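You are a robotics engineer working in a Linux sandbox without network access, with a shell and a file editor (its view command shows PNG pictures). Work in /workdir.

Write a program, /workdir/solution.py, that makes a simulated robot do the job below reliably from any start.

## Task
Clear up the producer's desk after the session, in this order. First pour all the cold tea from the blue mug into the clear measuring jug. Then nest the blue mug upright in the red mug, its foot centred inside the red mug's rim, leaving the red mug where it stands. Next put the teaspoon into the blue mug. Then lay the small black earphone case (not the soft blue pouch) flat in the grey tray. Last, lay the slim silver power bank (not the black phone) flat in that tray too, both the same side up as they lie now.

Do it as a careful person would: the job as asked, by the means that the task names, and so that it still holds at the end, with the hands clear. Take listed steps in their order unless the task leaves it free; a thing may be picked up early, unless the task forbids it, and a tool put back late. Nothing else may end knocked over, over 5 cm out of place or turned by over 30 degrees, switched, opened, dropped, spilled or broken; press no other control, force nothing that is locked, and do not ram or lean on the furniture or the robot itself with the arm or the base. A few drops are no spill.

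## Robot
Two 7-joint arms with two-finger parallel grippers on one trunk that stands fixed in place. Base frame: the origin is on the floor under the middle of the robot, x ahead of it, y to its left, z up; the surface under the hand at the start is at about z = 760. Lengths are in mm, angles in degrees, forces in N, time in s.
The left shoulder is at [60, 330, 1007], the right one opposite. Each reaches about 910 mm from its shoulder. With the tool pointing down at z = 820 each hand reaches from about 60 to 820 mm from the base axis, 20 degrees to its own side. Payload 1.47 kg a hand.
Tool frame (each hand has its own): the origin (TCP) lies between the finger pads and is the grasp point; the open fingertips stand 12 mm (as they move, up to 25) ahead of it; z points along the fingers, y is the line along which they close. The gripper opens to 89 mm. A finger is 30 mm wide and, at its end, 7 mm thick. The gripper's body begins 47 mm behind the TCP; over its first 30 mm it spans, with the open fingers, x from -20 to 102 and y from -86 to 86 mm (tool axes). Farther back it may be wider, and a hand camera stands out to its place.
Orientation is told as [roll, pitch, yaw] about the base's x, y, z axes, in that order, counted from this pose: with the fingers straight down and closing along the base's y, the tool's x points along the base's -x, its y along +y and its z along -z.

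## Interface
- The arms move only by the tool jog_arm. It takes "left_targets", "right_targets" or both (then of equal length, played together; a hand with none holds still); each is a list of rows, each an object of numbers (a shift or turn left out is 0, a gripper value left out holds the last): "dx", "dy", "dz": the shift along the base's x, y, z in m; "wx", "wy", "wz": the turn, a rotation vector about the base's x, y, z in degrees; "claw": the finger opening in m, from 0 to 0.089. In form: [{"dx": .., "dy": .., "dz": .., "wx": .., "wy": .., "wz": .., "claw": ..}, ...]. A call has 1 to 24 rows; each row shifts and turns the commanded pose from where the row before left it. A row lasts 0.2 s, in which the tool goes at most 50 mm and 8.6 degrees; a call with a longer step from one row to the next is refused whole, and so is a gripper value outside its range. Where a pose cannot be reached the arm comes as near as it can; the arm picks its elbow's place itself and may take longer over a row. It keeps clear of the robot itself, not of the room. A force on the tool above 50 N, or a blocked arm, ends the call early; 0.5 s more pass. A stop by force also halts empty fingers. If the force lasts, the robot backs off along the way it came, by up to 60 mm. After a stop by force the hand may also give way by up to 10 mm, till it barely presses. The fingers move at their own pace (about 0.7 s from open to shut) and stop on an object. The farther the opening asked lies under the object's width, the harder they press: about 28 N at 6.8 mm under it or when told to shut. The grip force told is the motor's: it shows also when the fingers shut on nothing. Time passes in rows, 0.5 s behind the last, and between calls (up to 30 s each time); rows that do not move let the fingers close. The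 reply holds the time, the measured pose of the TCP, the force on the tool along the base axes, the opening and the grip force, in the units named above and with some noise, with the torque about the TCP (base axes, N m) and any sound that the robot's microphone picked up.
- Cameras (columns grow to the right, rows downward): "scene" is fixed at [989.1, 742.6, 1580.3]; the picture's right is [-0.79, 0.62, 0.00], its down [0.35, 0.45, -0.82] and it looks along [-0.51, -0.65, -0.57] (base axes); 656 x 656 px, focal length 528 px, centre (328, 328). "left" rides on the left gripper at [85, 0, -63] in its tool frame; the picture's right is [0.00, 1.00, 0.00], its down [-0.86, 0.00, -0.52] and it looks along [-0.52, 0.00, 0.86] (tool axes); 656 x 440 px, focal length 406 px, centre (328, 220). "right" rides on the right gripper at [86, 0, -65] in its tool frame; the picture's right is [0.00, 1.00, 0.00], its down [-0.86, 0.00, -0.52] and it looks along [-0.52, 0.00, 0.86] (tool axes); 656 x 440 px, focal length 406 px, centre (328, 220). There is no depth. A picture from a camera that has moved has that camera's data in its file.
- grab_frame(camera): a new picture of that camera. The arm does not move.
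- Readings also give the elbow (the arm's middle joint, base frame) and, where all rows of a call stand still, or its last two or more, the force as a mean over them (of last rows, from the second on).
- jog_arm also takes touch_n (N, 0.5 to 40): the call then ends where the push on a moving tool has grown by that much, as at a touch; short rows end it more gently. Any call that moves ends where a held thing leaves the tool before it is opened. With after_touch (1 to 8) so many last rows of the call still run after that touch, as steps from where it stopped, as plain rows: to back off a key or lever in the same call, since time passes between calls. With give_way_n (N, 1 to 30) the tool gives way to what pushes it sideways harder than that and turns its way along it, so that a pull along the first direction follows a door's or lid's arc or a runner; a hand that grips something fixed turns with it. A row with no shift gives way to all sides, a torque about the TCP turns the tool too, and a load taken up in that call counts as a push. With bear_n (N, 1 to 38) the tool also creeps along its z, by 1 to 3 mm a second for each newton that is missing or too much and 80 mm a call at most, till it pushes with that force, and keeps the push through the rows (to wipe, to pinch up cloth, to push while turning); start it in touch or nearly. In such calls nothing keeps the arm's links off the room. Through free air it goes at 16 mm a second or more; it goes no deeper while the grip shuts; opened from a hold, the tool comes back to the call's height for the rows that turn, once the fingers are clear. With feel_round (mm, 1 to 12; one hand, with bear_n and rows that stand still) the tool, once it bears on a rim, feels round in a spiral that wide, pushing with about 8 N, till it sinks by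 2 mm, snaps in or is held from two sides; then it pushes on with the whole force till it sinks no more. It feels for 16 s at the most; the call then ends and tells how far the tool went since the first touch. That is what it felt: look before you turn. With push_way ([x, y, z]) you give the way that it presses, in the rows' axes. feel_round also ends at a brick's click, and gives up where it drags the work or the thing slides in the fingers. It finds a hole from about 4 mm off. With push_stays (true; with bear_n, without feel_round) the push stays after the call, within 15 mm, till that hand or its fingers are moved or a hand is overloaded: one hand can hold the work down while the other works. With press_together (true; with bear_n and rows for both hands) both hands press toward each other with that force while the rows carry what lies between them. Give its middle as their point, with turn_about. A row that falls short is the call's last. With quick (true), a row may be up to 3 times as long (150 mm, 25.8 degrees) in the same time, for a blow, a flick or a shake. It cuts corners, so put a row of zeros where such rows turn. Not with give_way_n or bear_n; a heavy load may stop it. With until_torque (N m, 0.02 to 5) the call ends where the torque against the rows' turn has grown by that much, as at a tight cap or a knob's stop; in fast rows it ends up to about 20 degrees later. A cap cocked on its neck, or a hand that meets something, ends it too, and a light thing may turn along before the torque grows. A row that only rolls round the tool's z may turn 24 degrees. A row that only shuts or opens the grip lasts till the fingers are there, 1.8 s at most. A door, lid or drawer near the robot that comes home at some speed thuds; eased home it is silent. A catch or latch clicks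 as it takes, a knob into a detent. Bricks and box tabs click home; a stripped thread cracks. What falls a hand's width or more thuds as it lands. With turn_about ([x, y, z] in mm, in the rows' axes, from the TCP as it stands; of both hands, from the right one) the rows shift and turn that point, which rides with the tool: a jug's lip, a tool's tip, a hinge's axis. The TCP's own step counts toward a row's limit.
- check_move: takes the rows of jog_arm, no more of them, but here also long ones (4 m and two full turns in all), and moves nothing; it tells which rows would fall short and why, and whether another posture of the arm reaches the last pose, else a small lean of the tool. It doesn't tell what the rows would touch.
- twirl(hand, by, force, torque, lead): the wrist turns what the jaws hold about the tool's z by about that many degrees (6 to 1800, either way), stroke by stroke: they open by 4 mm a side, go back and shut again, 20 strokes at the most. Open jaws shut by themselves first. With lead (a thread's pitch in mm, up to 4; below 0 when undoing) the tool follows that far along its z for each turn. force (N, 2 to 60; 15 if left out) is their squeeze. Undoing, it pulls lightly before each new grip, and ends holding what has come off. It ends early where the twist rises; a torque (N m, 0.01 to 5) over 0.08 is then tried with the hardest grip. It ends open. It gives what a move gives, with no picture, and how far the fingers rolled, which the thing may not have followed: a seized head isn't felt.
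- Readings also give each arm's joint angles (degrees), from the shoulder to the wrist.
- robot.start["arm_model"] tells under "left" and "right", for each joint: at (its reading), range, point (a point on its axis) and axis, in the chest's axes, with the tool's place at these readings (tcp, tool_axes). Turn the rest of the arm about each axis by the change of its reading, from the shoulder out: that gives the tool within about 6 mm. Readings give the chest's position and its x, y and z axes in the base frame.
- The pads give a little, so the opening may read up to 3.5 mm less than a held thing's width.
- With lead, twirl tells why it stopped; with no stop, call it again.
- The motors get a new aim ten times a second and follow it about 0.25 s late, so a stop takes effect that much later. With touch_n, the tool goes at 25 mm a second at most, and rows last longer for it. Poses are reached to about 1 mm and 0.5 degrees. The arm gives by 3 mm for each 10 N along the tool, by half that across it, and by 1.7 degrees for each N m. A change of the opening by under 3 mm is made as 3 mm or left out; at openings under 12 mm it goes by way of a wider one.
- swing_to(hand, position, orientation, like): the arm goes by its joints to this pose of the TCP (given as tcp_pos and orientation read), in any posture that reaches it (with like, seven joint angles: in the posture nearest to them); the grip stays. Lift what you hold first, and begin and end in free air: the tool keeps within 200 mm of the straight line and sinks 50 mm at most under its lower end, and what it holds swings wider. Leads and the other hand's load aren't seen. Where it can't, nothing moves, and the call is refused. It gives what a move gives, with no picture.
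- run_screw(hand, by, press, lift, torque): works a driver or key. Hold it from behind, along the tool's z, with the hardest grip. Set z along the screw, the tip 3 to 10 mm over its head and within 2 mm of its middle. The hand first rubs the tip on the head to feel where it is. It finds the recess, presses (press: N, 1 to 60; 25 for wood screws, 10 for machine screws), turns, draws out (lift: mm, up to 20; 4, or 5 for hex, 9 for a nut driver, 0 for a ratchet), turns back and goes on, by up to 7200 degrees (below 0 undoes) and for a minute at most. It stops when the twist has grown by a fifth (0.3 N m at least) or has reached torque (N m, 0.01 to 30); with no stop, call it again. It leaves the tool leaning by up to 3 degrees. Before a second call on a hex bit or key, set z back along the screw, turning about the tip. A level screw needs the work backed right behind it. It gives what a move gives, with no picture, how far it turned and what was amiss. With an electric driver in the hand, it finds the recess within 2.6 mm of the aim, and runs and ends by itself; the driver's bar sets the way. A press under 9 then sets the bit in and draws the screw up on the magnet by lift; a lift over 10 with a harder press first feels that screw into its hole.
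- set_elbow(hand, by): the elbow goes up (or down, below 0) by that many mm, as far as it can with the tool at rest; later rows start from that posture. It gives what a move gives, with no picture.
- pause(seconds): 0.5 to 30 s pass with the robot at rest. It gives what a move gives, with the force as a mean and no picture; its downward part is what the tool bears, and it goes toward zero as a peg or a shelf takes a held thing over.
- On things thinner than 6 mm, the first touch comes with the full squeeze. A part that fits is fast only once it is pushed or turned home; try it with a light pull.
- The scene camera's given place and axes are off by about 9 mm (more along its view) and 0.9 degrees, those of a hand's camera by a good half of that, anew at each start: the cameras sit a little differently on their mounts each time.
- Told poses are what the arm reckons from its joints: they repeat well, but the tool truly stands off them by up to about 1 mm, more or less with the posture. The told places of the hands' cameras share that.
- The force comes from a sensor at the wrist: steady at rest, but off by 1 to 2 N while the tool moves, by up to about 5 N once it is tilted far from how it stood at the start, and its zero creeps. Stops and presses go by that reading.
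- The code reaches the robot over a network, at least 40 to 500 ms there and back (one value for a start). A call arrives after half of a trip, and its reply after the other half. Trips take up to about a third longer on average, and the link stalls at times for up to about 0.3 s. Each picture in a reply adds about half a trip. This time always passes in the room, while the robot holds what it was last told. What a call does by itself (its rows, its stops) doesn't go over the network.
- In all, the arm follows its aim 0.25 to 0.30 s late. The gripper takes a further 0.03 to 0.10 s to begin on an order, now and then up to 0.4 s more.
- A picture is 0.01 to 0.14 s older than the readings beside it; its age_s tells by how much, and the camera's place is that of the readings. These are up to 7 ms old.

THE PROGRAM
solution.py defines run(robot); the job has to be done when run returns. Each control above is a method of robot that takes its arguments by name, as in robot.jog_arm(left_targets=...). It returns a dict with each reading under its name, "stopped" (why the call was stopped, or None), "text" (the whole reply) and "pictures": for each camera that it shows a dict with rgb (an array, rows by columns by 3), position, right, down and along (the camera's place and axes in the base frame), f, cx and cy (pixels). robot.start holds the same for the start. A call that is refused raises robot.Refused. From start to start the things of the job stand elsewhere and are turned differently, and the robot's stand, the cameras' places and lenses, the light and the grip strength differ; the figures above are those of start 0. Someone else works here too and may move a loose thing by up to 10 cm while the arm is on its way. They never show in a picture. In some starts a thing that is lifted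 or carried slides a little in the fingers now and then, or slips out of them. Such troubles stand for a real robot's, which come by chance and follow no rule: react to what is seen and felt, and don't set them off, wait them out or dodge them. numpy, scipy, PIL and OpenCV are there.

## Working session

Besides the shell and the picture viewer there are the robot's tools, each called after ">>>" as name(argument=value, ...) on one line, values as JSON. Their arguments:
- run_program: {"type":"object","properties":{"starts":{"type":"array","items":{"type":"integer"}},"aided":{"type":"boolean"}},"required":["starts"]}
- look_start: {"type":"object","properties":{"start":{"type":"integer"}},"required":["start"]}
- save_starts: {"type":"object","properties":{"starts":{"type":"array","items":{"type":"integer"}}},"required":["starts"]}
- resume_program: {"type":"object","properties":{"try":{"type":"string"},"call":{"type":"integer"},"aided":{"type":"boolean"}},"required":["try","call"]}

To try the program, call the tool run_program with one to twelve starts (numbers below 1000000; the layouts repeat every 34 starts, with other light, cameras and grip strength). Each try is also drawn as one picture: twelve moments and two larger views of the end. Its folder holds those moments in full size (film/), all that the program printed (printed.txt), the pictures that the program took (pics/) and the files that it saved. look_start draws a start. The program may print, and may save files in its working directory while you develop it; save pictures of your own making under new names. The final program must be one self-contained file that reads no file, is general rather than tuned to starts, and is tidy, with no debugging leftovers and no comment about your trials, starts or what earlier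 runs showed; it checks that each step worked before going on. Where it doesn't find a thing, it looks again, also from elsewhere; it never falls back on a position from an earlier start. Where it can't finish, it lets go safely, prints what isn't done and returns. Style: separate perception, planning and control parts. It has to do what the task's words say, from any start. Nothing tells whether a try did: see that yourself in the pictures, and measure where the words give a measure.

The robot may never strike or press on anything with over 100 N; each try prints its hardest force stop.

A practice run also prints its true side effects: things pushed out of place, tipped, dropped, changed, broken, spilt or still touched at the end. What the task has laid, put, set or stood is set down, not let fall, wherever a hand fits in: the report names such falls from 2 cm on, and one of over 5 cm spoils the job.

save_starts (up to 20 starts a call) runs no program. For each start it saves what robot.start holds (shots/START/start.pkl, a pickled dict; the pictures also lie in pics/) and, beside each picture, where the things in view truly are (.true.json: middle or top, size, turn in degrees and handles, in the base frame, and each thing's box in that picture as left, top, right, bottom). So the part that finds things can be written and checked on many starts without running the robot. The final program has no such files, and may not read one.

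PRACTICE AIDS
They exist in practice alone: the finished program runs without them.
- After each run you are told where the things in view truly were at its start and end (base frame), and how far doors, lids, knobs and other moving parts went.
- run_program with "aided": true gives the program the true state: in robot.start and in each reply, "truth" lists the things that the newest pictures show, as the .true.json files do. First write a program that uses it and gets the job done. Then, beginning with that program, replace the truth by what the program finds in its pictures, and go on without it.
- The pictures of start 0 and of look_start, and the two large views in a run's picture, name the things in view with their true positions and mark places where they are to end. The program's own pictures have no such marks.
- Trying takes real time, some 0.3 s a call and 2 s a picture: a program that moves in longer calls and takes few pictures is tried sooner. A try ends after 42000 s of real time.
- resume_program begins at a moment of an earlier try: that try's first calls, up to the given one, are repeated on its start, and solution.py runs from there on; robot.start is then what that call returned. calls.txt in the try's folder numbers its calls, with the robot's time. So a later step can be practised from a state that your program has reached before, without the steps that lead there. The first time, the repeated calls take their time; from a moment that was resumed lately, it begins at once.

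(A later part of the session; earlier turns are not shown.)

```bash
cd /workdir; cat src/p1_geometry.py src/p2_things.py
```

```text
"""Clears the producer's desk: pours the tea, nests the mugs, stows the spoon, case and power bank.

Lengths are in mm and angles in degrees. A pose is a 4 x 4 matrix in the base frame.
The parts of the file are: geometry, the things, perception, planning, control and the job.
"""
from dataclasses import dataclass, replace
from functools import cached_property, partial
from itertools import islice, product

import cv2
import numpy as np
from scipy import fft
from scipy.ndimage import gaussian_filter1d
from scipy.optimize import least_squares
from scipy.spatial.transform import Rotation

# ======================================================================================
# Geometry
# ======================================================================================

X, Y, UP = np.eye(3)


def wrap(angle, period=360.0):
    return (angle + period / 2) % period - period / 2


def heading(angle):
    """The level unit vector (or vectors) at an azimuth."""
    angle = np.radians(angle)
    return np.stack([np.cos(angle), np.sin(angle), np.zeros_like(angle)], axis=-1)


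def azimuth(vector):
    return np.degrees(np.arctan2(vector[1], vector[0]))


def shift(vector):
    pose = np.eye(4)
    pose[:3, 3] = vector
    return pose


def turn(vector):
    """The pose of a turn about the origin, from its rotation vector."""
    pose = np.eye(4)
    pose[:3, :3] = cv2.Rodrigues(np.radians(np.asarray(vector, float)))[0]
    return pose


def inverse(pose):
    return np.linalg.inv(pose)


def apply(pose, points):
    return np.asarray(points) @ pose[:3, :3].T + pose[:3, 3]


def place_of(pose):
    return pose[:3, 3]


def yaw_of(pose):
    return azimuth(pose[:3, 0])


def lean_of(pose):
    """The angle between a thing's own up and the vertical."""
    return np.degrees(np.arccos(np.clip(pose[2, 2], -1, 1)))


def standing(place, yaw):
    return shift(place) @ turn(yaw * UP)


def raised(pose, height):
    return shift(height * UP) @ pose


def step_between(start, end):
    """The shift and the rotation vector, in base axes, that lead from one pose to another."""
    spin = Rotation.from_matrix(end[:3, :3] @ start[:3, :3].T).as_rotvec(degrees=True)
    return place_of(end) - place_of(start), spin


def stepped(pose, move, spin):
    """The pose after a shift and a turn about its own origin, both in base axes."""
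    result = turn(spin) @ pose
    result[:3, 3] = place_of(pose) + move
    return result


def blend(start, end, share):
    move, spin = step_between(start, end)
    return stepped(start, share * move, share * spin)


def same_pose(first, second):
    move, spin = step_between(first, second)
    return np.linalg.norm(move) < 4 and np.linalg.norm(spin) < 2


def level_distance(first, second):
    return np.linalg.norm(place_of(first)[:2] - place_of(second)[:2])


def hand_pose(place, side, tilt=0.0, roll=0.0):
    """A tool pose with the camera toward the azimuth `side` and the fingers leaning that way by `tilt`."""
    return standing(place, side) @ turn(-tilt * Y) @ turn((180.0 + roll) * X)


def side_of(hand):
    """The azimuth of the camera's side of a hand."""
    return azimuth(hand[:3, 1]) + 90.0


# ======================================================================================
# The things and the hand
# ======================================================================================

DESK = 760.0
SLEEVE = DESK + 34.0
TRAY_FLOOR = 3.5
MUG_FLOOR = 7.0
NEST_DEPTH = 3.5
FULL_OPENING = 89.0


@dataclass(frozen=True)
class Prism:
    """An upright prism with a rounded rectangle for its plan; hollow if it has a wall."""
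    length: float
    width: float
    corner: float
    low: float
    high: float
    x: float = 0.0
    wall: float = 0.0

    def distance(self, points, spread=0.0):
        half = np.array([self.length, self.width]) / 2
        past = np.abs(points[..., :2] - [self.x, 0.0]) - half + self.corner
        flat = np.linalg.norm(np.maximum(past, 0), axis=-1) + np.minimum(past.max(-1), 0) - self.corner
        if self.wall:
            flat = np.abs(flat + self.wall / 2) - self.wall / 2
        flat = flat - spread
        tall = np.maximum(self.low - points[..., 2], points[..., 2] - self.high)
        return np.hypot(np.maximum(flat, 0), np.maximum(tall, 0)) + np.minimum(np.maximum(flat, tall), 0)


@dataclass(frozen=True, eq=False)
class Thing:
    """A thing's frame lies under its middle, with x along its handle, its bowl or its length."""
    name: str
    prisms: tuple
    balls: np.ndarray = None    # rows of x, y, z and radius that stand for it while it is carried
    grip_width: float = 0.0

    @property
    def body(self):
        return self.prisms[0]

    @property
    def height(self):
        return self.body.high

    @property
    def hull(self):
        """Points that span what the thing hides while it is held."""
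        directions = heading(np.arange(5, 360, 10))
        body = self.body
        plan = np.sign(directions) * [body.length / 2 - body.corner, body.width / 2 - body.corner, 0]
        return np.vstack([plan + (body.corner + 1) * directions + z * UP for z in (0, body.high)])


def box_thing(name, length, width, height, corner):
    radius = height / 2
    xs, ys = np.linspace(-1, 1, 7) * (length / 2 - radius), np.array([-1, 1]) * (width / 2 - radius)
    balls = np.array([[x, y, radius, radius] for x, y in product(xs, ys)])
    return Thing(name, (Prism(length, width, corner, 0, height),), balls, width)


MUG_PRISMS = (Prism(78, 78, 39, 0, 95, wall=4), Prism(40, 12, 4, 15, 85, x=57))
MUG_BALLS = np.array([[*heading(angle)[:2] * 31, z, 8] for angle in range(0, 360, 20) for z in range(8, 90, 16)]
                     + [[x, 0, z, 7] for x, z in ((50, 78), (65, 72), (70, 55), (66, 38), (52, 23))])
SPOON_BALLS = np.array([[-65, 0, 3, 5], [-48, 0, 3, 5], [-30, 0, 6, 4], [-15, 0, 9, 4], [0, 0, 11, 4], [17, 0, 12, 4],
                        [32, 0, 8, 7], [46, 8, 7, 7], [46, -8, 7, 7], [63, 0, 8, 7]], float)

BLUE = Thing("blue mug", MUG_PRISMS, MUG_BALLS, 78.0)
RED = Thing("red mug", MUG_PRISMS)
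JUG = Thing("measuring jug", (Prism(120, 120, 60, 0, 145, wall=3), Prism(14, 24, 6, 120, 145, x=-64),
                              Prism(42, 20, 4, 30, 142, x=80)))
SPOON = Thing("teaspoon", (Prism(140, 29, 10, 0, 14),), SPOON_BALLS, 7.0)
CASE = box_thing("earphone case", 85, 66, 30, 14)
BANK = box_thing("power bank", 95, 50, 12, 3)
TRAY = Thing("tray", (Prism(250, 130, 8, 0, 25, wall=6),))
THINGS = (BLUE, RED, JUG, SPOON, TRAY, CASE, BANK)


def top_of(thing, pose):
    return apply(pose, thing.height * UP)


def leaning_spoon(mug, toward_handle):
    """The pose of the teaspoon as it stands in a mug and leans on the rim toward an azimuth."""
    middle = apply(mug, 70 * UP) + 18 * heading(toward_handle)
    return standing(middle, toward_handle + 180) @ turn(65 * Y) @ shift(-7 * UP)


def displacement(thing, before, after):
    """How far a thing has moved, a turn counting by the way that its ends go."""
    spin = 0.0 if thing in (RED, JUG) else wrap(yaw_of(after) - yaw_of(before), 180.0)
    return np.linalg.norm(place_of(after) - place_of(before)) + abs(np.radians(spin)) * thing.body.length / 2


def is_in_tray(thing, pose, tray):
    corners = apply(inverse(tray) @ pose, thing.hull)
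    return bool(np.all(np.abs(corners) < [TRAY.body.length / 2, TRAY.body.width / 2, TRAY.height + thing.height]))


def fingertip(opening):
    """How far the fingertips stand ahead of the TCP."""
    return np.sqrt(55.0 ** 2 - (opening / 2 - 9) ** 2) - 30.0


FINGER_HULL = np.array([[side * x, y, z] for side in (-1, 1)
                        for x, y, z in ((11, 0, 0), (11, 6, 0), (15, 0, -55), (15, 26, -55))], float)


def hand_balls(opening):
    """Balls (x, y, z, radius in the tool frame) that stand for the fingers, palm, camera and wrist."""
    half, tip = opening / 2, fingertip(opening)
    balls = [[0, 0, -78, 22], [55, 0, -92, 15], [0, 0, -135, 42], [0, 0, -170, 46], [0, 0, -210, 48], [0, 0, -250, 58]]
    for side in (-1, 1):
        balls += [[x, side * (half + 4), tip - back, 5] for x in (-10, 0, 10) for back in (5, 14, 23, 32)]
        for x in (-5, 5):
            balls += [[x, side * (half + 12), tip - 43, 10], [x, side * (half + 22), tip - 55, 11],
                      [x, side * (half + 30), tip - 68, 12], [x, side * (half + 16), -68, 13]]
        balls += [[0, side * 28, -78, 22], [0, side * 22, -105, 32], [88, side * 8, -72, 21]]
    return np.array(balls, float)


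def moved_balls(pose, balls):
    return np.column_stack([apply(pose, balls[:, :3]), balls[:, 3]])


@dataclass
class Grip:
    """How a hand holds a thing: `offset` is the thing's pose in the tool frame."""
    thing: Thing
    offset: np.ndarray

    def hand_for(self, pose):
        return pose @ inverse(self.offset)

    def balls(self, opening=None):
        hand = hand_balls(opening or self.thing.grip_width)
        return np.vstack([hand, moved_balls(self.offset, self.thing.balls)])
```

```bash
cd /workdir; cat src/p3b_things.py
```

```text
# ======================================================================================
# Perception: the things
# ======================================================================================

ON_LEVEL = (0, 1, 5)            # the freedom of a thing that lies or stands on something


def mirrored(half):
    half = np.array(half, float)
    return np.vstack([half, half[-2:0:-1] * [1, -1]])


MUG_RIM = circle(39.3, BLUE.height - 1, white_inside)
MUG_BOTTOM = circle(34.0, MUG_FLOOR + 1.5, dark_inside)
MUG_HANDLE = np.array([[46, 0, 80], [52, 0, 80], [58, 0, 79], [64, 0, 76], [69, 0, 70], [72, 0, 62], [73, 0, 53],
                       [71, 0, 44], [66, 0, 36], [60, 0, 30], [53, 0, 25]], float)
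JUG_SPOUT = [(-55, 27.5), (-68, 11), (-71.5, 0)]
JUG_RIM = polygon(mirrored([*59 * heading(np.arange(0, 126, 5))[:, :2], *JUG_SPOUT]), JUG.height)
JUG_BASE = circle(49.0, 3.0)
SPOON_EDGE = polygon(mirrored([(70, 0), (68, 6), (62, 11.5), (55, 14), (47, 14.5), (38, 13), (30, 9), (24, 3),
                               (15, 2.2), (-20, 3.2), (-50, 5), (-63, 5), (-68, 3.5), (-70, 0)]), 0.0)
SPOON_EDGE.points[:, 2] = np.interp(SPOON_EDGE.points[:, 0], [-55, -30, 0, 17, 30, 70], [2, 6, 11.5, 13, 10, 10])
CASE_PIPING = rounded_box(71, 53, 12, CASE.height, light_ridge)
CASE_WAIST = rounded_box(85, 66, 16, 16)
BANK_EDGE = rounded_box(93.5, 48, 3, 11, light_inside)
TRAY_RIM = rounded_box(247, 127, 8, TRAY.height, light_ridge)
SPOON_BOWL = np.vstack([share * heading(np.arange(0, 360, 15)) * [22, 13, 0] + [46, 0, 8] for share in (0.5, 0.9)])
SPOON_HALO = Outline(SPOON_EDGE.points[::2] + 9 * SPOON_EDGE.normals[::2], np.tile(X, (len(SPOON_EDGE.points[::2]), 1)))
BANK_LABEL = np.array([[x, y, BANK.height] for x in (17, 20.5, 24) for y in range(-12, 13, 3)], float)


def inside(outline):
    return np.vstack([outline.points * [share, share, 1] for share in (0.3, 0.55, 0.8)])


def around(outline, distance):
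    return outline.points + distance * outline.normals


def log_colour(view, points, mask=None):
    colours = view.colours(points, mask)
    return np.log(np.median(colours, axis=0) + 8) if len(colours) else np.full(3, np.nan)


def glaze(thing, tones):
    """How much of a mug's own colour there is in logarithmic colours."""
    return tones @ ([-1.0, 0.0, 1.0] if thing is BLUE else [1.0, -0.6, -0.4])


def handle_contrast(view, thing, pose):
    """For each of the yaws, how far a handle there would stand out from its background in the mug's colour."""
    yaws = np.arange(0, 360, 3)
    handles = np.array([apply(pose @ turn(yaw * UP), MUG_HANDLE + side * Y)
                        for yaw, side in product(yaws, (-13, -2, 2, 13))])
    pixels = view.project(handles)
    tints = glaze(thing, np.log(sample(view.rgb, pixels) + 8)).reshape(len(yaws), 4, -1)
    shown = (view.beside(handles, apply(pose, thing.hull)) & (sample(view.free, pixels) > 0.99)).reshape(tints.shape)
    contrast = np.minimum(tints[:, 1] - tints[:, 0], tints[:, 2] - tints[:, 3]).clip(-0.5, 0.5)
    counted = shown.all(axis=1)
    return yaws, gaussian_filter1d((contrast * counted).sum(axis=1) / (counted.sum(axis=1) + 3), 1.0, mode="wrap")


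def mug_tint(view, pose):
    """How much bluer than its white lining a mug is outside, on its wall or else on the edge of its rim."""
    ring = circle(39.0, 0.0)
    facing = ring.points[ring.normals @ apply(inverse(pose), place_of(view.camera)) > 39]
    wall = apply(pose, np.vstack([facing + z * UP for z in range(15, 95, 15)]))
    wall = wall[view.beside(wall, apply(pose, around(MUG_RIM, 2.5)))] if len(wall) else wall
    outside = wall if len(wall) > 8 and len(view.colours(wall)) > 8 else apply(pose, MUG_RIM.points)
    return glaze(BLUE, log_colour(view, outside) - log_colour(view, apply(pose, around(MUG_RIM, -3))))


def evidence(view, outlines, pose, mask=None):
    """For each outline, the share that is in sight and its support; and how firmly they fix the place."""
    traces = [Trace(view, outline, pose, 3, mask) for outline in outlines]
    normals = np.vstack([trace.outline.normals[:, :2] * np.sqrt(trace.support.clip(0) * trace.in_sight)[:, None]
                         for trace in traces])
    return (np.array([trace.in_sight.mean() for trace in traces]),
            np.array([(trace.support * trace.in_sight).sum() / (trace.in_sight.sum() + 1) for trace in traces]),
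            np.linalg.eigvalsh(normals.T @ normals)[0])


def mug_with_axis(view, pose, mask):
    """An empty mug's pose with its lean, from its rim and the edge of its floor; None if that is not seen."""
    leans = np.array(list(product(np.arange(-27, 27.1, 1.5), repeat=2)))
    swings = Rotation.from_rotvec(np.column_stack([leans, 0 * leans[:, 0]]), degrees=True).as_matrix()
    rim = pose @ shift(BLUE.height * UP)
    sides = []
    for distance in (-2.5, 2.5):
        points = apply(rim, (around(MUG_BOTTOM, distance)[::2] - BLUE.height * UP) @ swings.transpose(0, 2, 1))
        sides.append(sample(view.tones[..., 1], view.project(points)))
    shown = (sample(mask, view.project(points)) > 0.99) & ~view.beside(points, apply(pose, around(MUG_RIM, -4)))
    best = (np.tanh((sides[1] - sides[0]) / 15) * shown).sum(axis=1).argmax()
    pose = rim @ turn([*leans[best], 0]) @ shift(-BLUE.height * UP)
    for slack in (4, 2):
        floor = MUG_BOTTOM.part(~view.beside(apply(pose, MUG_BOTTOM.points), apply(pose, around(MUG_RIM, -5))))
        if len(floor.points) < 0.45 * len(MUG_BOTTOM.points):
            return None
        pose = fit(view, [MUG_RIM, floor], pose, range(5), slack, mask)
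    return pose if evidence(view, [MUG_RIM, floor], pose, mask)[1].min() > 0.35 else None


@dataclass(frozen=True)
class Looks:
    """How a thing shows, and the least that a find needs."""
    outlines: tuple
    yaws: range
    support: tuple              # for each outline
    in_sight: float             # of the first outline
    firmness: float = 7.0
    leeway: float = 0.06        # how much less support will do where the thing is expected
    levels: tuple = (DESK,)
    halo: tuple = ()            # outlines that only steer the search, away from long straight edges


NESTED = DESK + RED.height - NEST_DEPTH
LOOKS = {BLUE: Looks((MUG_RIM,), range(1), (0.68,), 0.6, levels=(DESK, NESTED)),
         RED: Looks((MUG_RIM,), range(1), (0.68,), 0.6),
         JUG: Looks((JUG_RIM, JUG_BASE), range(0, 360, 20), (0.38, 0.3), 0.7),
         SPOON: Looks((SPOON_EDGE,), range(0, 360, 5), (0.55,), 0.85, 2.5, leeway=0.14, halo=(SPOON_HALO,)),
         CASE: Looks((CASE_PIPING, CASE_WAIST), range(0, 180, 6), (0.21, 0.4), 0.85, levels=(SLEEVE, DESK + 2)),
         BANK: Looks((BANK_EDGE,), range(0, 180, 6), (0.64,), 0.85, leeway=0.18, levels=(DESK + 1,)),
         TRAY: Looks((TRAY_RIM,), range(0, 180, 3), (0.64,), 0.4, 19.0)}
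AS_EXPECTED = 12.0
FARTHEST_MOVE = 220.0


@dataclass(frozen=True)
class Sighting:
    merit: float
    fitted: np.ndarray
    level: float

    @property
    def pose(self):
        return raised(self.fitted, self.level - self.fitted[2, 3])


def shown_outlines(view, thing, pose):
    """The thing's outlines, without what the thing itself hides."""
    if thing is CASE:
        shown = view.beside(apply(pose, CASE_WAIST.points), apply(pose, around(CASE_PIPING, 1)))
        return CASE_PIPING, CASE_WAIST.part(shown)
    return LOOKS[thing].outlines


def has_texture(view, thing, pose, expected=False):
    """Whether the surface at a pose, which may be a little off, looks like the thing's."""
    if thing is SPOON:
        glints = view.roughness(apply(pose, SPOON_BOWL)) - view.roughness(apply(pose, around(SPOON_EDGE, 8)))
        return glints > (0.24 if expected else 0.36)
    if thing is BANK:
        first, middle, last = (view.roughness(apply(pose, BANK_LABEL * [along, 1, 1])) for along in (-1, 0.2, 1))
        return (max(first, last) > min(first, middle, last) + 0.18
                and log_colour(view, apply(pose, inside(BANK_EDGE))).mean() > view.brightness + 0.1)
    if thing is CASE:
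        lid = apply(pose, inside(CASE_PIPING))
        colour = log_colour(view, lid)
        return (view.roughness(lid) < 0.3 and colour[0] < colour[2] - 0.12 and colour.mean() < view.brightness + 0.12
                and (pose[2, 3] < SLEEVE - 15 or has_sleeve_around(view, pose, colour)))
    return True


def has_sleeve_around(view, pose, lid):
    """Whether the case lies on something much bluer than its black lid."""
    colours = view.colours(apply(pose, around(CASE_WAIST, 9) * [1, 1, 0]))
    return len(colours) > 20 and np.percentile(glaze(BLUE, np.log(colours + 8) - lid), 80) > 0.3


def is_that_mug(view, thing, pose):
    """Whether a ring is a mug's light rim round a dark inside, with the right colour outside."""
    depths = view.colours(apply(pose, inside(MUG_RIM)))[:, 0]
    rim = log_colour(view, apply(pose, around(MUG_RIM, -2.5)))[0]
    if len(depths) == 0 or not rim > np.log(np.percentile(depths, 20) + 8) + 0.6:
        return False
    tint = mug_tint(view, pose)
    return tint > 0.03 if thing is BLUE else tint < -0.06


def sightings(view, thing, before):
    """All the places where the view seems to show the thing."""
    looks, seeds = LOOKS[thing], []
    for level in looks.levels if before is not None else looks.levels[:1]:
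        found = search(view, looks.outlines + looks.halo, level, looks.yaws)
        seeds += list(islice((seed for seed in found if (before is None or level_distance(seed, before) < FARTHEST_MOVE)
                              and has_texture(view, thing, seed)), 4))
    usual = looks.levels[0]
    if before is not None:
        usual = min(looks.levels, key=lambda level: abs(level - before[2, 3]))
        seeds.append(standing([*place_of(before)[:2], usual], yaw_of(before)))
    for seed in seeds:
        outlines = shown_outlines(view, thing, seed)
        pose = fit(view, outlines, seed, ON_LEVEL if view.calibrated else ON_LEVEL + (2,), 5)
        in_sight, support, firmness = evidence(view, outlines, pose)
        expected = before is not None and np.linalg.norm(place_of(pose) - place_of(before)) < AS_EXPECTED
        margins = (support - looks.support + looks.leeway * expected)[in_sight >= min(in_sight[0], 0.25)]
        if (margins.min() > 0 and in_sight[0] > looks.in_sight * (0.7 if expected else 1.0)
                and firmness > looks.firmness and abs(pose[2, 3] - seed[2, 3]) < 35
                and has_texture(view, thing, pose, expected)
                and (thing not in (BLUE, RED) or expected or is_that_mug(view, thing, pose))):
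            yield Sighting(margins.mean() + 0.12 * (seed[2, 3] == usual) + 0.3 * in_sight[0], pose, seed[2, 3])


def best_of(sightings):
    return max(filter(None, sightings), key=lambda sighting: sighting.merit, default=None)


def find(view, thing, before):
    """The best sighting of a thing that was last seen at `before`, or None."""
    best = best_of(sightings(view, thing, before))
    if best is None or thing not in (BLUE, RED):
        return best
    yaws, contrast = handle_contrast(view, thing, best.fitted)
    if contrast.max() > 0.12:
        return Sighting(best.merit + contrast.max(), best.fitted @ turn(yaws[contrast.argmax()] * UP), best.level)
    if before is not None and level_distance(best.pose, before) < AS_EXPECTED:
        return Sighting(best.merit, standing(place_of(best.fitted), yaw_of(before)), best.level)
    return best if thing is RED or best.level == NESTED else None


def best_rim(view, guesses):
    """The pose, turned as one of the guesses, at which a mug's rim fits a close view best; or None."""
    poses = [fit(view, [MUG_RIM], guess, (0, 1, 2), 7, view.near) for guess in guesses]
    supports = [evidence(view, [MUG_RIM], pose, view.near)[1][0] for pose in poses]
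    return poses[np.argmax(supports)] if max(supports) > 0.55 else None


def upper_tints(view, pose, height, distances):
    """How blue the picture is beside the upper arc of a ring round a mug, at some distances out from its wall."""
    ring = circle(39.0, height)
    rows = view.project(apply(pose, ring.points))[:, 1]
    arc = ring.part(rows < np.percentile(rows, 25))
    spots = np.array([apply(pose, around(arc, distance)) for distance in distances])
    return np.median(glaze(BLUE, np.log(sample(view.rgb, view.project(spots)) + 8)), axis=1).mean()


def swung_mug(view):
    """The rough pose of a held mug that has swung so far that its blue wall shows beyond its rim; or None."""
    expected, best, pose = view.grip.offset, 0.0, None
    pivot = shift(top_of(BLUE, expected))
    for swing, slid in product(range(-30, 61, 2), range(-24, 25, 3)):
        guess = view.hand @ shift(slid * X) @ pivot @ turn(swing * Y) @ inverse(pivot) @ expected
        rim, foot = (view.project(apply(guess, ring.points))[:, 1].min() for ring in (MUG_RIM, MUG_BOTTOM))
        if 20 < foot < rim - 40:
            wall = min(upper_tints(view, guess, *band) for band in ((5, (-1, -3, -5)), (50, (0,)), (85, (0,))))
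            steps = (wall - upper_tints(view, guess, 5, (1, 3, 5)), wall - upper_tints(view, guess, 94, (-1, -3, -5)))
            if min(steps) > 0.25 and sum(steps) > best:
                best, pose = sum(steps), guess
    return pose


def held_mug(view):
    """The pose of the mug in the hand, where it may have slid and swung between the pads; or None."""
    expected = view.hand @ view.grip.offset
    pose = best_rim(view, [shift(slid * view.hand[:3, 0]) @ expected @ shift(-sunk * UP)
                           for slid, sunk in ((0, -6), (0, 0), (0, 8), (0, 16), (0, 25), (0, 34), (-9, 0), (9, 0))])
    if pose is not None and not has_tea(view, pose):
        pose = mug_with_axis(view, pose, view.near)
    return swung_mug(view) if pose is None else pose


def nested_mug(view, red, yaw):
    """The pose of the blue mug in the red one, however it leans; or None."""
    seat = top_of(RED, red) - NEST_DEPTH * UP
    rims = [seed for seed in search(view, [MUG_RIM], NESTED, [0]) if level_distance(seed, red) < 50][:3]
    leans = [np.cross(UP, place_of(rim) - seat) / BLUE.height for rim in rims]
    rim = best_rim(view, [shift(seat) @ turn(np.degrees(lean)) @ turn(yaw * UP) for lean in [np.zeros(3), *leans]])
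    return None if rim is None else mug_with_axis(view, rim, view.near)


def spoon_in_mug(view, mug):
    """The pose of the teaspoon, if a straight handle is seen to rise from the mug's floor to its rim; or None."""
    shares = np.linspace(0.35, 0.95, 20)[:, None]
    feet = np.array([[x, y, MUG_FLOOR] for x, y in product(range(-28, 29, 4), repeat=2) if np.hypot(x, y) < 29])
    tops = around(MUG_RIM, -6)
    lines = feet[:, None, None] * (1 - shares) + tops[None, :, None] * shares
    pixels = view.project(apply(mug, lines)).reshape(-1, len(shares), 2)
    along = pixels[:, -1] - pixels[:, 0]
    length = np.linalg.norm(along, axis=1, keepdims=True)
    agreement = view.agreement(pixels, (along[:, ::-1] * [1, -1] / length)[:, None])
    scores = np.percentile(agreement, 25, axis=1) * (length[:, 0] > 22 * view.scale_at(top_of(BLUE, mug)))
    if scores.max() < 0.55:
        return None
    return leaning_spoon(mug, yaw_of(mug) + azimuth(tops[scores.argmax() % len(tops)]))


def has_tea(view, pose):
    """Whether the inside of the mug is the deep red of tea, against its white lining."""
    bottom, lining = (log_colour(view, apply(pose, points), view.near)
                      for points in (inside(MUG_BOTTOM), around(MUG_RIM, -4)))
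    return -glaze(BLUE, bottom - lining) > 0.34


# ---------------------------------------------------------------- where a camera truly sits

class Mark:
    """The edge of a well-marked thing as one view shows it."""

    def __init__(self, view, thing, sighting, yaw):
        self.view, self.thing = view, thing
        spin = wrap(yaw_of(sighting.pose) - yaw, 180.0) if thing in (TRAY, BANK) else 0.0
        self.trace = Trace(view, LOOKS[thing].outlines[0], standing(place_of(sighting.fitted), yaw + spin), 4)
        self.offsets, weights = self.trace.pull(np.zeros(len(self.trace.pixels)), 1.2)
        self.weights = weights * self.trace.in_sight

    def misfit(self, mount, pose, swell):
        pixels = self.view.project(apply(pose, around(self.trace.outline, swell)), self.view.told @ mount)
        return (self.trace.offsets_of(pixels) - self.offsets) * self.weights


def adjusted(marks, poses):
    """The mount, and each mark's misfit, when the mount and the things are moved to fit the marks best."""
    def misfits(values):
        mount, changes = nudged(np.eye(4), values[:6], range(6)), dict(zip(poses, values[6:].reshape(-1, 4)))
        moved = {thing: nudged(poses[thing], change[:3], ON_LEVEL) for thing, change in changes.items()}
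        return [mark.misfit(mount, moved[mark.thing], changes[mark.thing][3]) for mark in marks]

    stiffness = np.concatenate([[0.2, 0.2, 0.2, 2, 2, 2], *([0.01, 0.01, 0.01 if thing in (TRAY, BANK) else 100, 30]
                                                         for thing in poses)])
    values = least_squares(lambda values: np.concatenate([values * stiffness, *misfits(values)]), 0 * stiffness,
                           loss="soft_l1", max_nfev=40).x
    return nudged(np.eye(4), values[:6], range(6)), [np.sqrt(np.mean(misfit ** 2)) for misfit in misfits(values)]


def calibrated_mount(views):
    """The camera's true pose in its told frame, at which the views agree about the things; None if they cannot."""
    marks, poses = [], {}
    for thing in (BLUE, RED, TRAY, BANK):
        seen = [(view, found) for view in views if (found := best_of(sightings(view, thing, None)))]
        groups = [[pair for pair in seen if level_distance(pair[1].pose, found.pose) < 35] for _, found in seen]
        if len(group := max(groups, key=len, default=[])) > 1:
            poses[thing] = group[-1][1].pose
            marks += [Mark(view, thing, found, yaw_of(poses[thing])) for view, found in group]
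    while len(marks) >= 4 and len({id(mark.view) for mark in marks}) >= 3:
        mount, misfits = adjusted(marks, poses)
        if max(misfits) < 1.0:
            return mount
        marks.pop(np.argmax(misfits))
    return None
```

```bash
cd /workdir; cat src/p4_planning.py
```

```text
# ======================================================================================
# Planning
# ======================================================================================

SHOULDERS = {"left": np.array([60.0, 330.0, 1007.0]), "right": np.array([60.0, -330.0, 1007.0])}
CAMERA_PLACE = np.array([86.0, 0.0, -65.0])
CAMERA_TILT = 31.3
WRIST_BACK, WRIST_OFFSET, WRIST_BULGE, UPPER_ARM, FOREARM = 247.0, 76.0, 48.0, 298.0, 351.0
LONGEST_STRETCH = 642.0
TRAVEL_MARGIN = 25.0
CEILING = DESK + 265.0          # all the things lie well below this
STEEPEST_CLIMB = 4.0
STRAY = 100.0                   # how far a loose thing may have been moved unseen
APPROACH_OPENING = {BLUE: FULL_OPENING, SPOON: 34.0, CASE: 82.0, BANK: 72.0}
RELEASE_OPENING = {BLUE: FULL_OPENING, SPOON: 22.0, CASE: 77.0, BANK: 62.0}
LIFT = {BLUE: 30.0, SPOON: 26.0, CASE: 45.0, BANK: 30.0}
SPOON_TIPS = 1.2                # the fingertips' height over the desk as they take the spoon
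POUR_ANGLES = np.arange(0.0, 116.0, 5.0)
POUR_HEIGHTS = ([0, 30, 45, 60, 75, 100, 115], [115, 94, 65, 46, 36, 34, 50])   # of the lip over the jug, by angle
RETURN_HEIGHTS = ([0, 50, 100, 115], [130, 112, 55, 50])                        # with room for a mug that has swung


@dataclass
class Option:
    """One way to do a step: the hand's poses in their order, and what it costs."""
    cost: float
    poses: list
    side: str = None
    grip: Grip = None


def cheapest(options):
    return sorted((option for option in options if np.isfinite(option.cost)), key=lambda option: option.cost)


def radial(side, pose):
    return azimuth(place_of(pose) - SHOULDERS[side])


def twist_of(side, hand):
    """How far the wrist is turned from having the camera outward."""
    return wrap(side_of(hand) - radial(side, hand))


def stretch(side, hand):
    """The distance from the shoulder to the wrist joint."""
    line = apply(hand, -WRIST_BACK * UP) - SHOULDERS[side]
    axial = line @ hand[:3, 2]
    return np.hypot(axial, np.sqrt(line @ line - axial ** 2) - WRIST_OFFSET)


def forearm_balls(side, hand):
    """Balls along the forearm, for a raised elbow. It ends beside the tool's axis, and bulges outward there."""
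    wrist, axis = apply(hand, -WRIST_BACK * UP), hand[:3, 2]
    line = SHOULDERS[side] - wrist
    span = np.clip(np.linalg.norm(line) - WRIST_OFFSET / 2, 100.0, UPPER_ARM + FOREARM)
    along = (span ** 2 + FOREARM ** 2 - UPPER_ARM ** 2) / (2 * span)
    elbow = wrist + line * along / span + 0.5 * np.sqrt(max(FOREARM ** 2 - along ** 2, 0.0)) * UP
    hinge = np.cross(axis, elbow - wrist)
    hinge /= np.linalg.norm(hinge)
    spine = np.linspace(wrist + WRIST_OFFSET * np.cross(hinge, axis), elbow, 6)
    bulge = spine[:3] + WRIST_BULGE * (hinge if side == "left" else -hinge)
    return np.column_stack([np.vstack([spine, bulge]), np.full(9, 55.0)])


def clearance(world, side, poses, balls, skip=(), spread=lambda thing: 0.0):
    """The least distance of the arm, at any of the poses, from the things of the world, each widened by its spread."""
    cloud = np.vstack([part for pose in poses for part in (moved_balls(pose, balls), forearm_balls(side, pose))])
    gaps = [(prism.distance(apply(inverse(pose), cloud[:, :3]), spread(thing)) - cloud[:, 3]).min()
            for thing, pose in world.items() if thing not in skip for prism in thing.prisms]
    return min(gaps, default=np.inf)


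def crowding(gap):
    return (max(20 - gap, 0) / 6) ** 2


def forearm_crowding(world, side, hand):
    """A cost for a forearm that passes near things; it wants more room than the hand, as its place is less sure."""
    return crowding(clearance(world, side, [hand], np.zeros((0, 4))) / 3)


def strain(world, side, poses, balls, skip=()):
    """A cost for poses that are far, cramped, twisted or close to other things; infinite if they cannot be."""
    stretches = [stretch(side, pose) for pose in poses]
    if max(stretches) > LONGEST_STRETCH:
        return np.inf
    gap = clearance(world, side, poses, balls, skip)
    if gap < 1.0:
        return np.inf
    return ((max(max(stretches) - 540, 0) / 45) ** 2 + (max(260 - min(stretches), 0) / 45) ** 2
            + crowding(gap) + (abs(twist_of(side, poses[0])) / 130) ** 4)


# ---------------------------------------------------------------- places to look from

OUTLOOK_HEIGHT = 520.0
FIRST_OUTLOOKS = {"left": ((440, 380, 0), (380, 540, 0), (590, 40, 0), (520, 120, 60), (520, 60, -60)),  # x, y, twist
                  "right": ((570, -350, 0), (700, -400, 0), (600, -130, 50), (540, -300, -55))}
MORE_OUTLOOKS = (("right", 600, -130), ("right", 440, -170), ("right", 680, -480), ("right", 400, -480),
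                 ("left", 610, 30), ("left", 450, 200), ("left", 380, 540), ("left", 600, 520))


def aimed(hand, target, height, pitch=0.0):
    """The hand shifted so that its camera, `height` above the target, sees it `pitch` above the picture's middle."""
    ray = (hand @ turn((pitch - CAMERA_TILT) * Y))[:3, 2]
    camera = target + ray * height / ray[2]
    return shift(camera - apply(hand, CAMERA_PLACE)) @ hand


def view_from_above(side, target, height, twist=0.0, pitch=0.0):
    """A hand pose that looks down at the target, as steeply as the reach allows."""
    for tilt in np.arange(CAMERA_TILT, 70, 6):
        hand = aimed(hand_pose(target, azimuth(target - SHOULDERS[side]) + twist, tilt), target, height, pitch)
        if stretch(side, hand) < LONGEST_STRETCH - 25:
            break
    return hand


def outlook(side, x, y, twist):
    return view_from_above(side, np.array([x, y, DESK]), OUTLOOK_HEIGHT, twist)


def looking_side(place):
    return "left" if place[1] > 40 else "right"


def outlooks_for(place):
    """Sides and hand poses that overlook the whole desk, those nearest to a place first."""
    spots = [(side, x, y, twist) for twist in (0, 60, -60) for side, x, y in MORE_OUTLOOKS]
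    spots.sort(key=lambda spot: np.linalg.norm(place[:2] - spot[1:3]) + 5 * abs(spot[3]))
    return [(spot[0], outlook(*spot)) for spot in spots]


def viewpoint(hand, target, pose):
    """Where a hand, about to work at `hand`, sees its target past what it holds."""
    top = top_of(target, pose)
    if target is TRAY:
        ends = top + np.outer([-0.5, 0.5], TRAY.body.length * pose[:3, 0])
        return aimed(hand, ends[np.argmax(ends @ heading(side_of(hand)))], 180, 21)
    return aimed(hand, top, 300, 16) if target is JUG else aimed(hand, top, 250, 18)


def within_reach(side, hand, spare=15.0):
    """The pose, drawn toward the shoulder as far as it takes to reach it."""
    while stretch(side, hand) > LONGEST_STRETCH - spare and level_distance(hand, shift(SHOULDERS[side])) > 100:
        hand = shift(-3 * heading(radial(side, hand))) @ hand
    return hand


def in_free_air(world, side, hand, balls):
    """The pose, drawn in and raised as far as it takes to be in easy reach and well clear of the things."""
    hand = within_reach(side, hand)
    while clearance(world, side, [hand], balls, spread=lambda thing: 15.0) < TRAVEL_MARGIN:
        hand = within_reach(side, raised(hand, 10))
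    return hand


# ---------------------------------------------------------------- ways through the air

def sweep(side, start, end, twist):
    """Poses from start to end that turn the wrist, now at `twist`, the way that keeps it within its range."""
    spin = twist_of(side, end) - twist + wrap(radial(side, end) - radial(side, start))
    unspun = stepped(end, np.zeros(3), -spin * UP)
    shares = np.linspace(0, 1, int(abs(spin) // 75) + 2)
    return [stepped(blend(start, unspun, share), np.zeros(3), share * spin * UP) for share in shares]


def itinerary(side, start, twist, poses):
    """A few poses that stand for the whole way from start through the poses, for a check of the reach."""
    way = []
    for pose in poses:
        spin = np.linalg.norm(step_between(start, pose)[1])
        if spin > 25 or np.linalg.norm(step_between(start, pose)[0]) > 30 and spin < 1 or pose is poses[-1]:
            way += sweep(side, start, pose, twist)[1:]
            start, twist = pose, twist_of(side, pose)
    return way


def at_level(side, pose, level):
    return within_reach(side, raised(pose, level - pose[2, 3]), spare=0.0)


def clear_level(world, side, pose, balls, lowest, spread):
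    """The least height, from `lowest` on, above which a hand over this pose clears the desk and the things."""
    cloud = moved_balls(pose, balls)
    hang = pose[2, 3] - (cloud[:, 2] - cloud[:, 3]).min()
    lowest = max(lowest, DESK + TRAVEL_MARGIN + hang)
    for level in np.arange(lowest, CEILING + hang, 12.0)[::-1]:
        if clearance(world, side, [at_level(side, pose, level)], balls, spread=spread) < TRAVEL_MARGIN:
            return level + 12.0
    return lowest


def climb(world, side, start, level, balls):
    """The way from a pose up to a level; it swerves where the straight one would come close to something."""
    rises = np.linspace(0, level - start[2, 3], int(abs(level - start[2, 3]) // 15) + 2)[1:]
    options = []
    for swerve in (np.zeros(3), *heading(np.arange(0, 360, 45))):
        poses = [at_level(side, shift(min(rise, 60) * swerve) @ start, start[2, 3] + rise) for rise in rises]
        poses.append(at_level(side, start, level))
        options.append(Option(crowding(clearance(world, side, poses, balls)) + 3 * swerve.any(), poses))
        if options[0].cost < 3:
            break
    return cheapest(options)[0]


def route(world, side, start, end, balls, twist, loaded, unsure):
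    """The legs of a way up, over the things and down. It passes over the unsure ones wherever they may have gone,
    and keeps a load low as long as it can."""
    way = sweep(side, start, end, twist)
    count = int(np.linalg.norm(place_of(end) - place_of(start)) / (len(way) - 1) // 25) + 4
    way = [blend(a, b, share) for a, b in zip(way, way[1:]) for share in np.arange(count) / count] + [end]
    levels = np.array([clear_level(world, side, pose, balls, min(start[2, 3], end[2, 3]),
                                   lambda thing: STRAY if thing in unsure else 10.0) for pose in way])
    if loaded:
        run = np.linspace(0, level_distance(start, end), len(way))
        levels = np.max(levels - STEEPEST_CLIMB * np.abs(run - run[:, None]), axis=1)
        levels = np.minimum(np.maximum.accumulate(levels), np.maximum.accumulate(levels[::-1])[::-1])
    else:
        levels = np.maximum(levels.max(), [pose[2, 3] for pose in way])
    levels[[0, -1]] = np.maximum(levels[[0, -1]], [start[2, 3], end[2, 3]])
    return (climb(world, side, start, levels[0], balls).poses,
            [at_level(side, pose, level) for pose, level in zip(way[1:], levels[1:])],
            climb(world, side, end, levels[-1], balls).poses[-2::-1] + [end])


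# ---------------------------------------------------------------- grasps, in the thing's frame

def resting_hand(x, side, tilt, roll, opening, tips):
    """A grasp whose lowest finger corner lies `tips` above the support, with the pads over x."""
    hand = hand_pose(np.zeros(3), side, tilt, roll)
    tip = fingertip(opening)
    corners = apply(hand, [[a, b * opening / 2, tip] for a, b in product((-15, 15), (-1, 1))])
    return shift([x - corners[:, 0].mean(), -corners[:, 1].mean(), tips - corners[:, 2].min()]) @ hand


def grasps(thing):
    """Pairs of a cost and a hand pose."""
    if thing is BLUE:       # with the pads well below the rim, near its weight, the mug does not swing as it is tipped
        for tilt, handle in product((40, 50), (-52, -42, -32, 32, 42, 52, 148, 164, 180, 196, 212)):
            place = (thing.height - 30) * UP - (tilt - 22) / 2 * heading(-handle)
            yield (tilt - 40) / 10, hand_pose(place, -handle, tilt)
    elif thing is SPOON:    # best leaning a little toward the bowl; only the neck stands high enough for a rolled hand
        holds = [*product([-18], (15, 30, 0, -30), [0]), *product([-4], (0, 30, -30), (0, -10, 10))]
        for (x, lean, roll), side in product(holds, (180, 0)):
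            yield (9 * (lean != 15) + (x + 18) / 7 + abs(roll) / 2 + 1.5 * (side == 0),
                   resting_hand(x, side, -lean if side else lean, roll, thing.grip_width, SPOON_TIPS))
    else:
        tips = 7.0 if thing is CASE else 2.5
        for x, side, tilt, roll in product((0, -16, 16), (0, 180), (0, 8, 15, 22, 30, 45), (0, -3, 3, -6, 6)):
            yield ((x / 8) ** 2 + (tilt / 30) ** 2 + (roll / 3) ** 2,
                   resting_hand(x, side, tilt, roll, thing.grip_width, tips))


def hover_height(thing):
    """How far above its grasp the hand stands when the fingers are clear of the thing."""
    return 66.0 if thing is BLUE else thing.height + 22.0


def pickups(world, sides, thing, destinations):
    """Grasps of a thing, judged together with the best that `destinations` offers for them."""
    options = []
    for side, (cost, local) in product(sides, grasps(thing)):
        hand = world[thing] @ local
        poses = [raised(hand, hover_height(thing) + 20), hand]
        cost += strain(world, side, poses, hand_balls(APPROACH_OPENING[thing]), skip=[thing])
        if np.isfinite(cost):
            cost += forearm_crowding(world, side, hand)
        options.append(Option(cost, poses, side, Grip(thing, inverse(local))))
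    rest = {other: pose for other, pose in world.items() if other is not thing}
    options = cheapest(options)[:10]
    for option in options:
        lifted = raised(option.poses[-1], LIFT[thing])
        option.cost += climb(rest, option.side, lifted, CEILING, option.grip.balls()).cost
        for destination in destinations:
            onward = cheapest(destination(rest, option.side, option.grip))
            option.cost += onward[0].cost if onward else np.inf
            option.poses = option.poses + (onward[0].poses if onward else [])
    return cheapest(options)


# ---------------------------------------------------------------- destinations of a held thing

def upright_hand(grip, place, side):
    """The hand that holds its thing upright at a place, with the camera toward the azimuth `side`."""
    return grip.hand_for(standing(place, side - side_of(grip.hand_for(np.eye(4)))))


def pour_poses(jug, grip, way, lip, lift, heights):
    """Hand poses that tip the mug toward the azimuth `way`, about the lip that lies `lip` round from the camera."""
    to_lip = heading(way) * BLUE.body.width / 2 + BLUE.height * UP
    upright = upright_hand(grip, -to_lip, way - lip)
    spot = top_of(JUG, jug) - 15 * heading(way)
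    return [shift(spot + (np.interp(angle, *heights) + lift) * UP) @ turn(angle * heading(way + 90)) @ upright
            for angle in POUR_ANGLES]


def pours(world, side, grip):
    """Pours across the arm's line, with the hand leaning outward, so that the wrist stays in front of the jug."""
    jug, balls = world[JUG], grip.balls()
    handle = -side_of(grip.hand_for(np.eye(4)))
    farthest = np.linalg.norm((place_of(jug) - SHOULDERS[side])[:2]) + 85
    for lip, swerve, lift in product((-48, 48), (0, -15, 15, 30), (0, 15)):
        if abs(wrap(handle - lip)) < 70:
            continue
        way = radial(side, jug) + np.sign(lip) * (90 + swerve)
        poses = pour_poses(jug, grip, way, lip, lift, POUR_HEIGHTS)
        poses += pour_poses(jug, grip, way, lip, 0, RETURN_HEIGHTS)[-2::-1]
        cloud = np.vstack([moved_balls(pose, balls) for pose in poses[::4]])
        beyond = (np.linalg.norm(cloud[:, :2] - SHOULDERS[side][:2], axis=1) + cloud[:, 3]).max() - farthest
        cost = strain(world, side, poses[::2] + poses[-1:], balls) + (max(beyond, 0) / 10) ** 2
        yield Option(cost + (swerve / 30) ** 2 + lift / 5, poses)


def nestings(world, side, grip):
    """The mug on the red one's rim, with its handle away from the things that are still to be taken."""
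    seat = top_of(RED, world[RED]) - NEST_DEPTH * UP
    for twist in (0, -25, 25, -50, 50, -80, 80):
        hand = upright_hand(grip, seat, radial(side, world[RED]) + twist)
        poses = [raised(hand, 22), hand]
        handle = apply(hand @ grip.offset, 70 * X)
        room = min(thing.body.distance(apply(inverse(world[thing]), handle) * [1, 1, 0])
                   for thing in (SPOON, CASE, BANK) if thing in world)
        cost = strain(world, side, poses, grip.balls(FULL_OPENING), skip=[RED])
        yield Option(cost + (twist / 60) ** 2 + (max(80 - room, 0) / 25) ** 2, poses)


def spoon_drops(later_pickups, world, side, grip):
    """The spoon bowl down on the mug's floor, its handle leaning away from the hand and out of the arm's later way."""
    floor = apply(world[BLUE], MUG_FLOOR * UP)
    for lean, twist in product((20, 12), range(90, 271, 20)):
        toward_hand = radial(side, world[BLUE]) + twist
        tip = floor + heading(toward_hand) * lean * 0.55
        hand = grip.hand_for(standing(tip, toward_hand) @ turn((90 - lean) * Y) @ shift([-70, 0, -8]))
        poses = [raised(hand, BLUE.height + 15), raised(hand, 50), hand]
        cost = strain(world, side, poses, hand_balls(RELEASE_OPENING[SPOON]))
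        left_there = {SPOON: leaning_spoon(world[BLUE], toward_hand + 180)}
        cost += sum(forearm_crowding(left_there, pickup.side, pickup.poses[1]) for pickup in later_pickups)
        yield Option(cost + ((twist - 180) / 90) ** 2, poses)


def tray_slots(world, side, grip):
    """The thing lengthwise at either end of the tray."""
    tray, thing = world[TRAY], grip.thing
    end = (TRAY.body.length - thing.body.length) / 2 - TRAY.body.wall - 16
    for along, yaw in product((-end, end, -end + 10, end - 10), (0, 180)):
        hand = grip.hand_for(tray @ standing([along, 0, TRAY_FLOOR], yaw))
        poses = [raised(hand, TRAY.height + 25), hand]
        yield Option(strain(world, side, poses, grip.balls(RELEASE_OPENING[thing])), poses)


def set_downs(home, world, side, grip):
    """The thing at the place where it stood at first, turned as little as may be."""
    for yaw in (0, -45, 45, -90, 90, 180):
        hand = grip.hand_for(home @ turn(yaw * UP))
        poses = [raised(hand, 45), hand]
        yield Option(strain(world, side, poses, grip.balls(RELEASE_OPENING[grip.thing])) + abs(yaw) / 6, poses)
```

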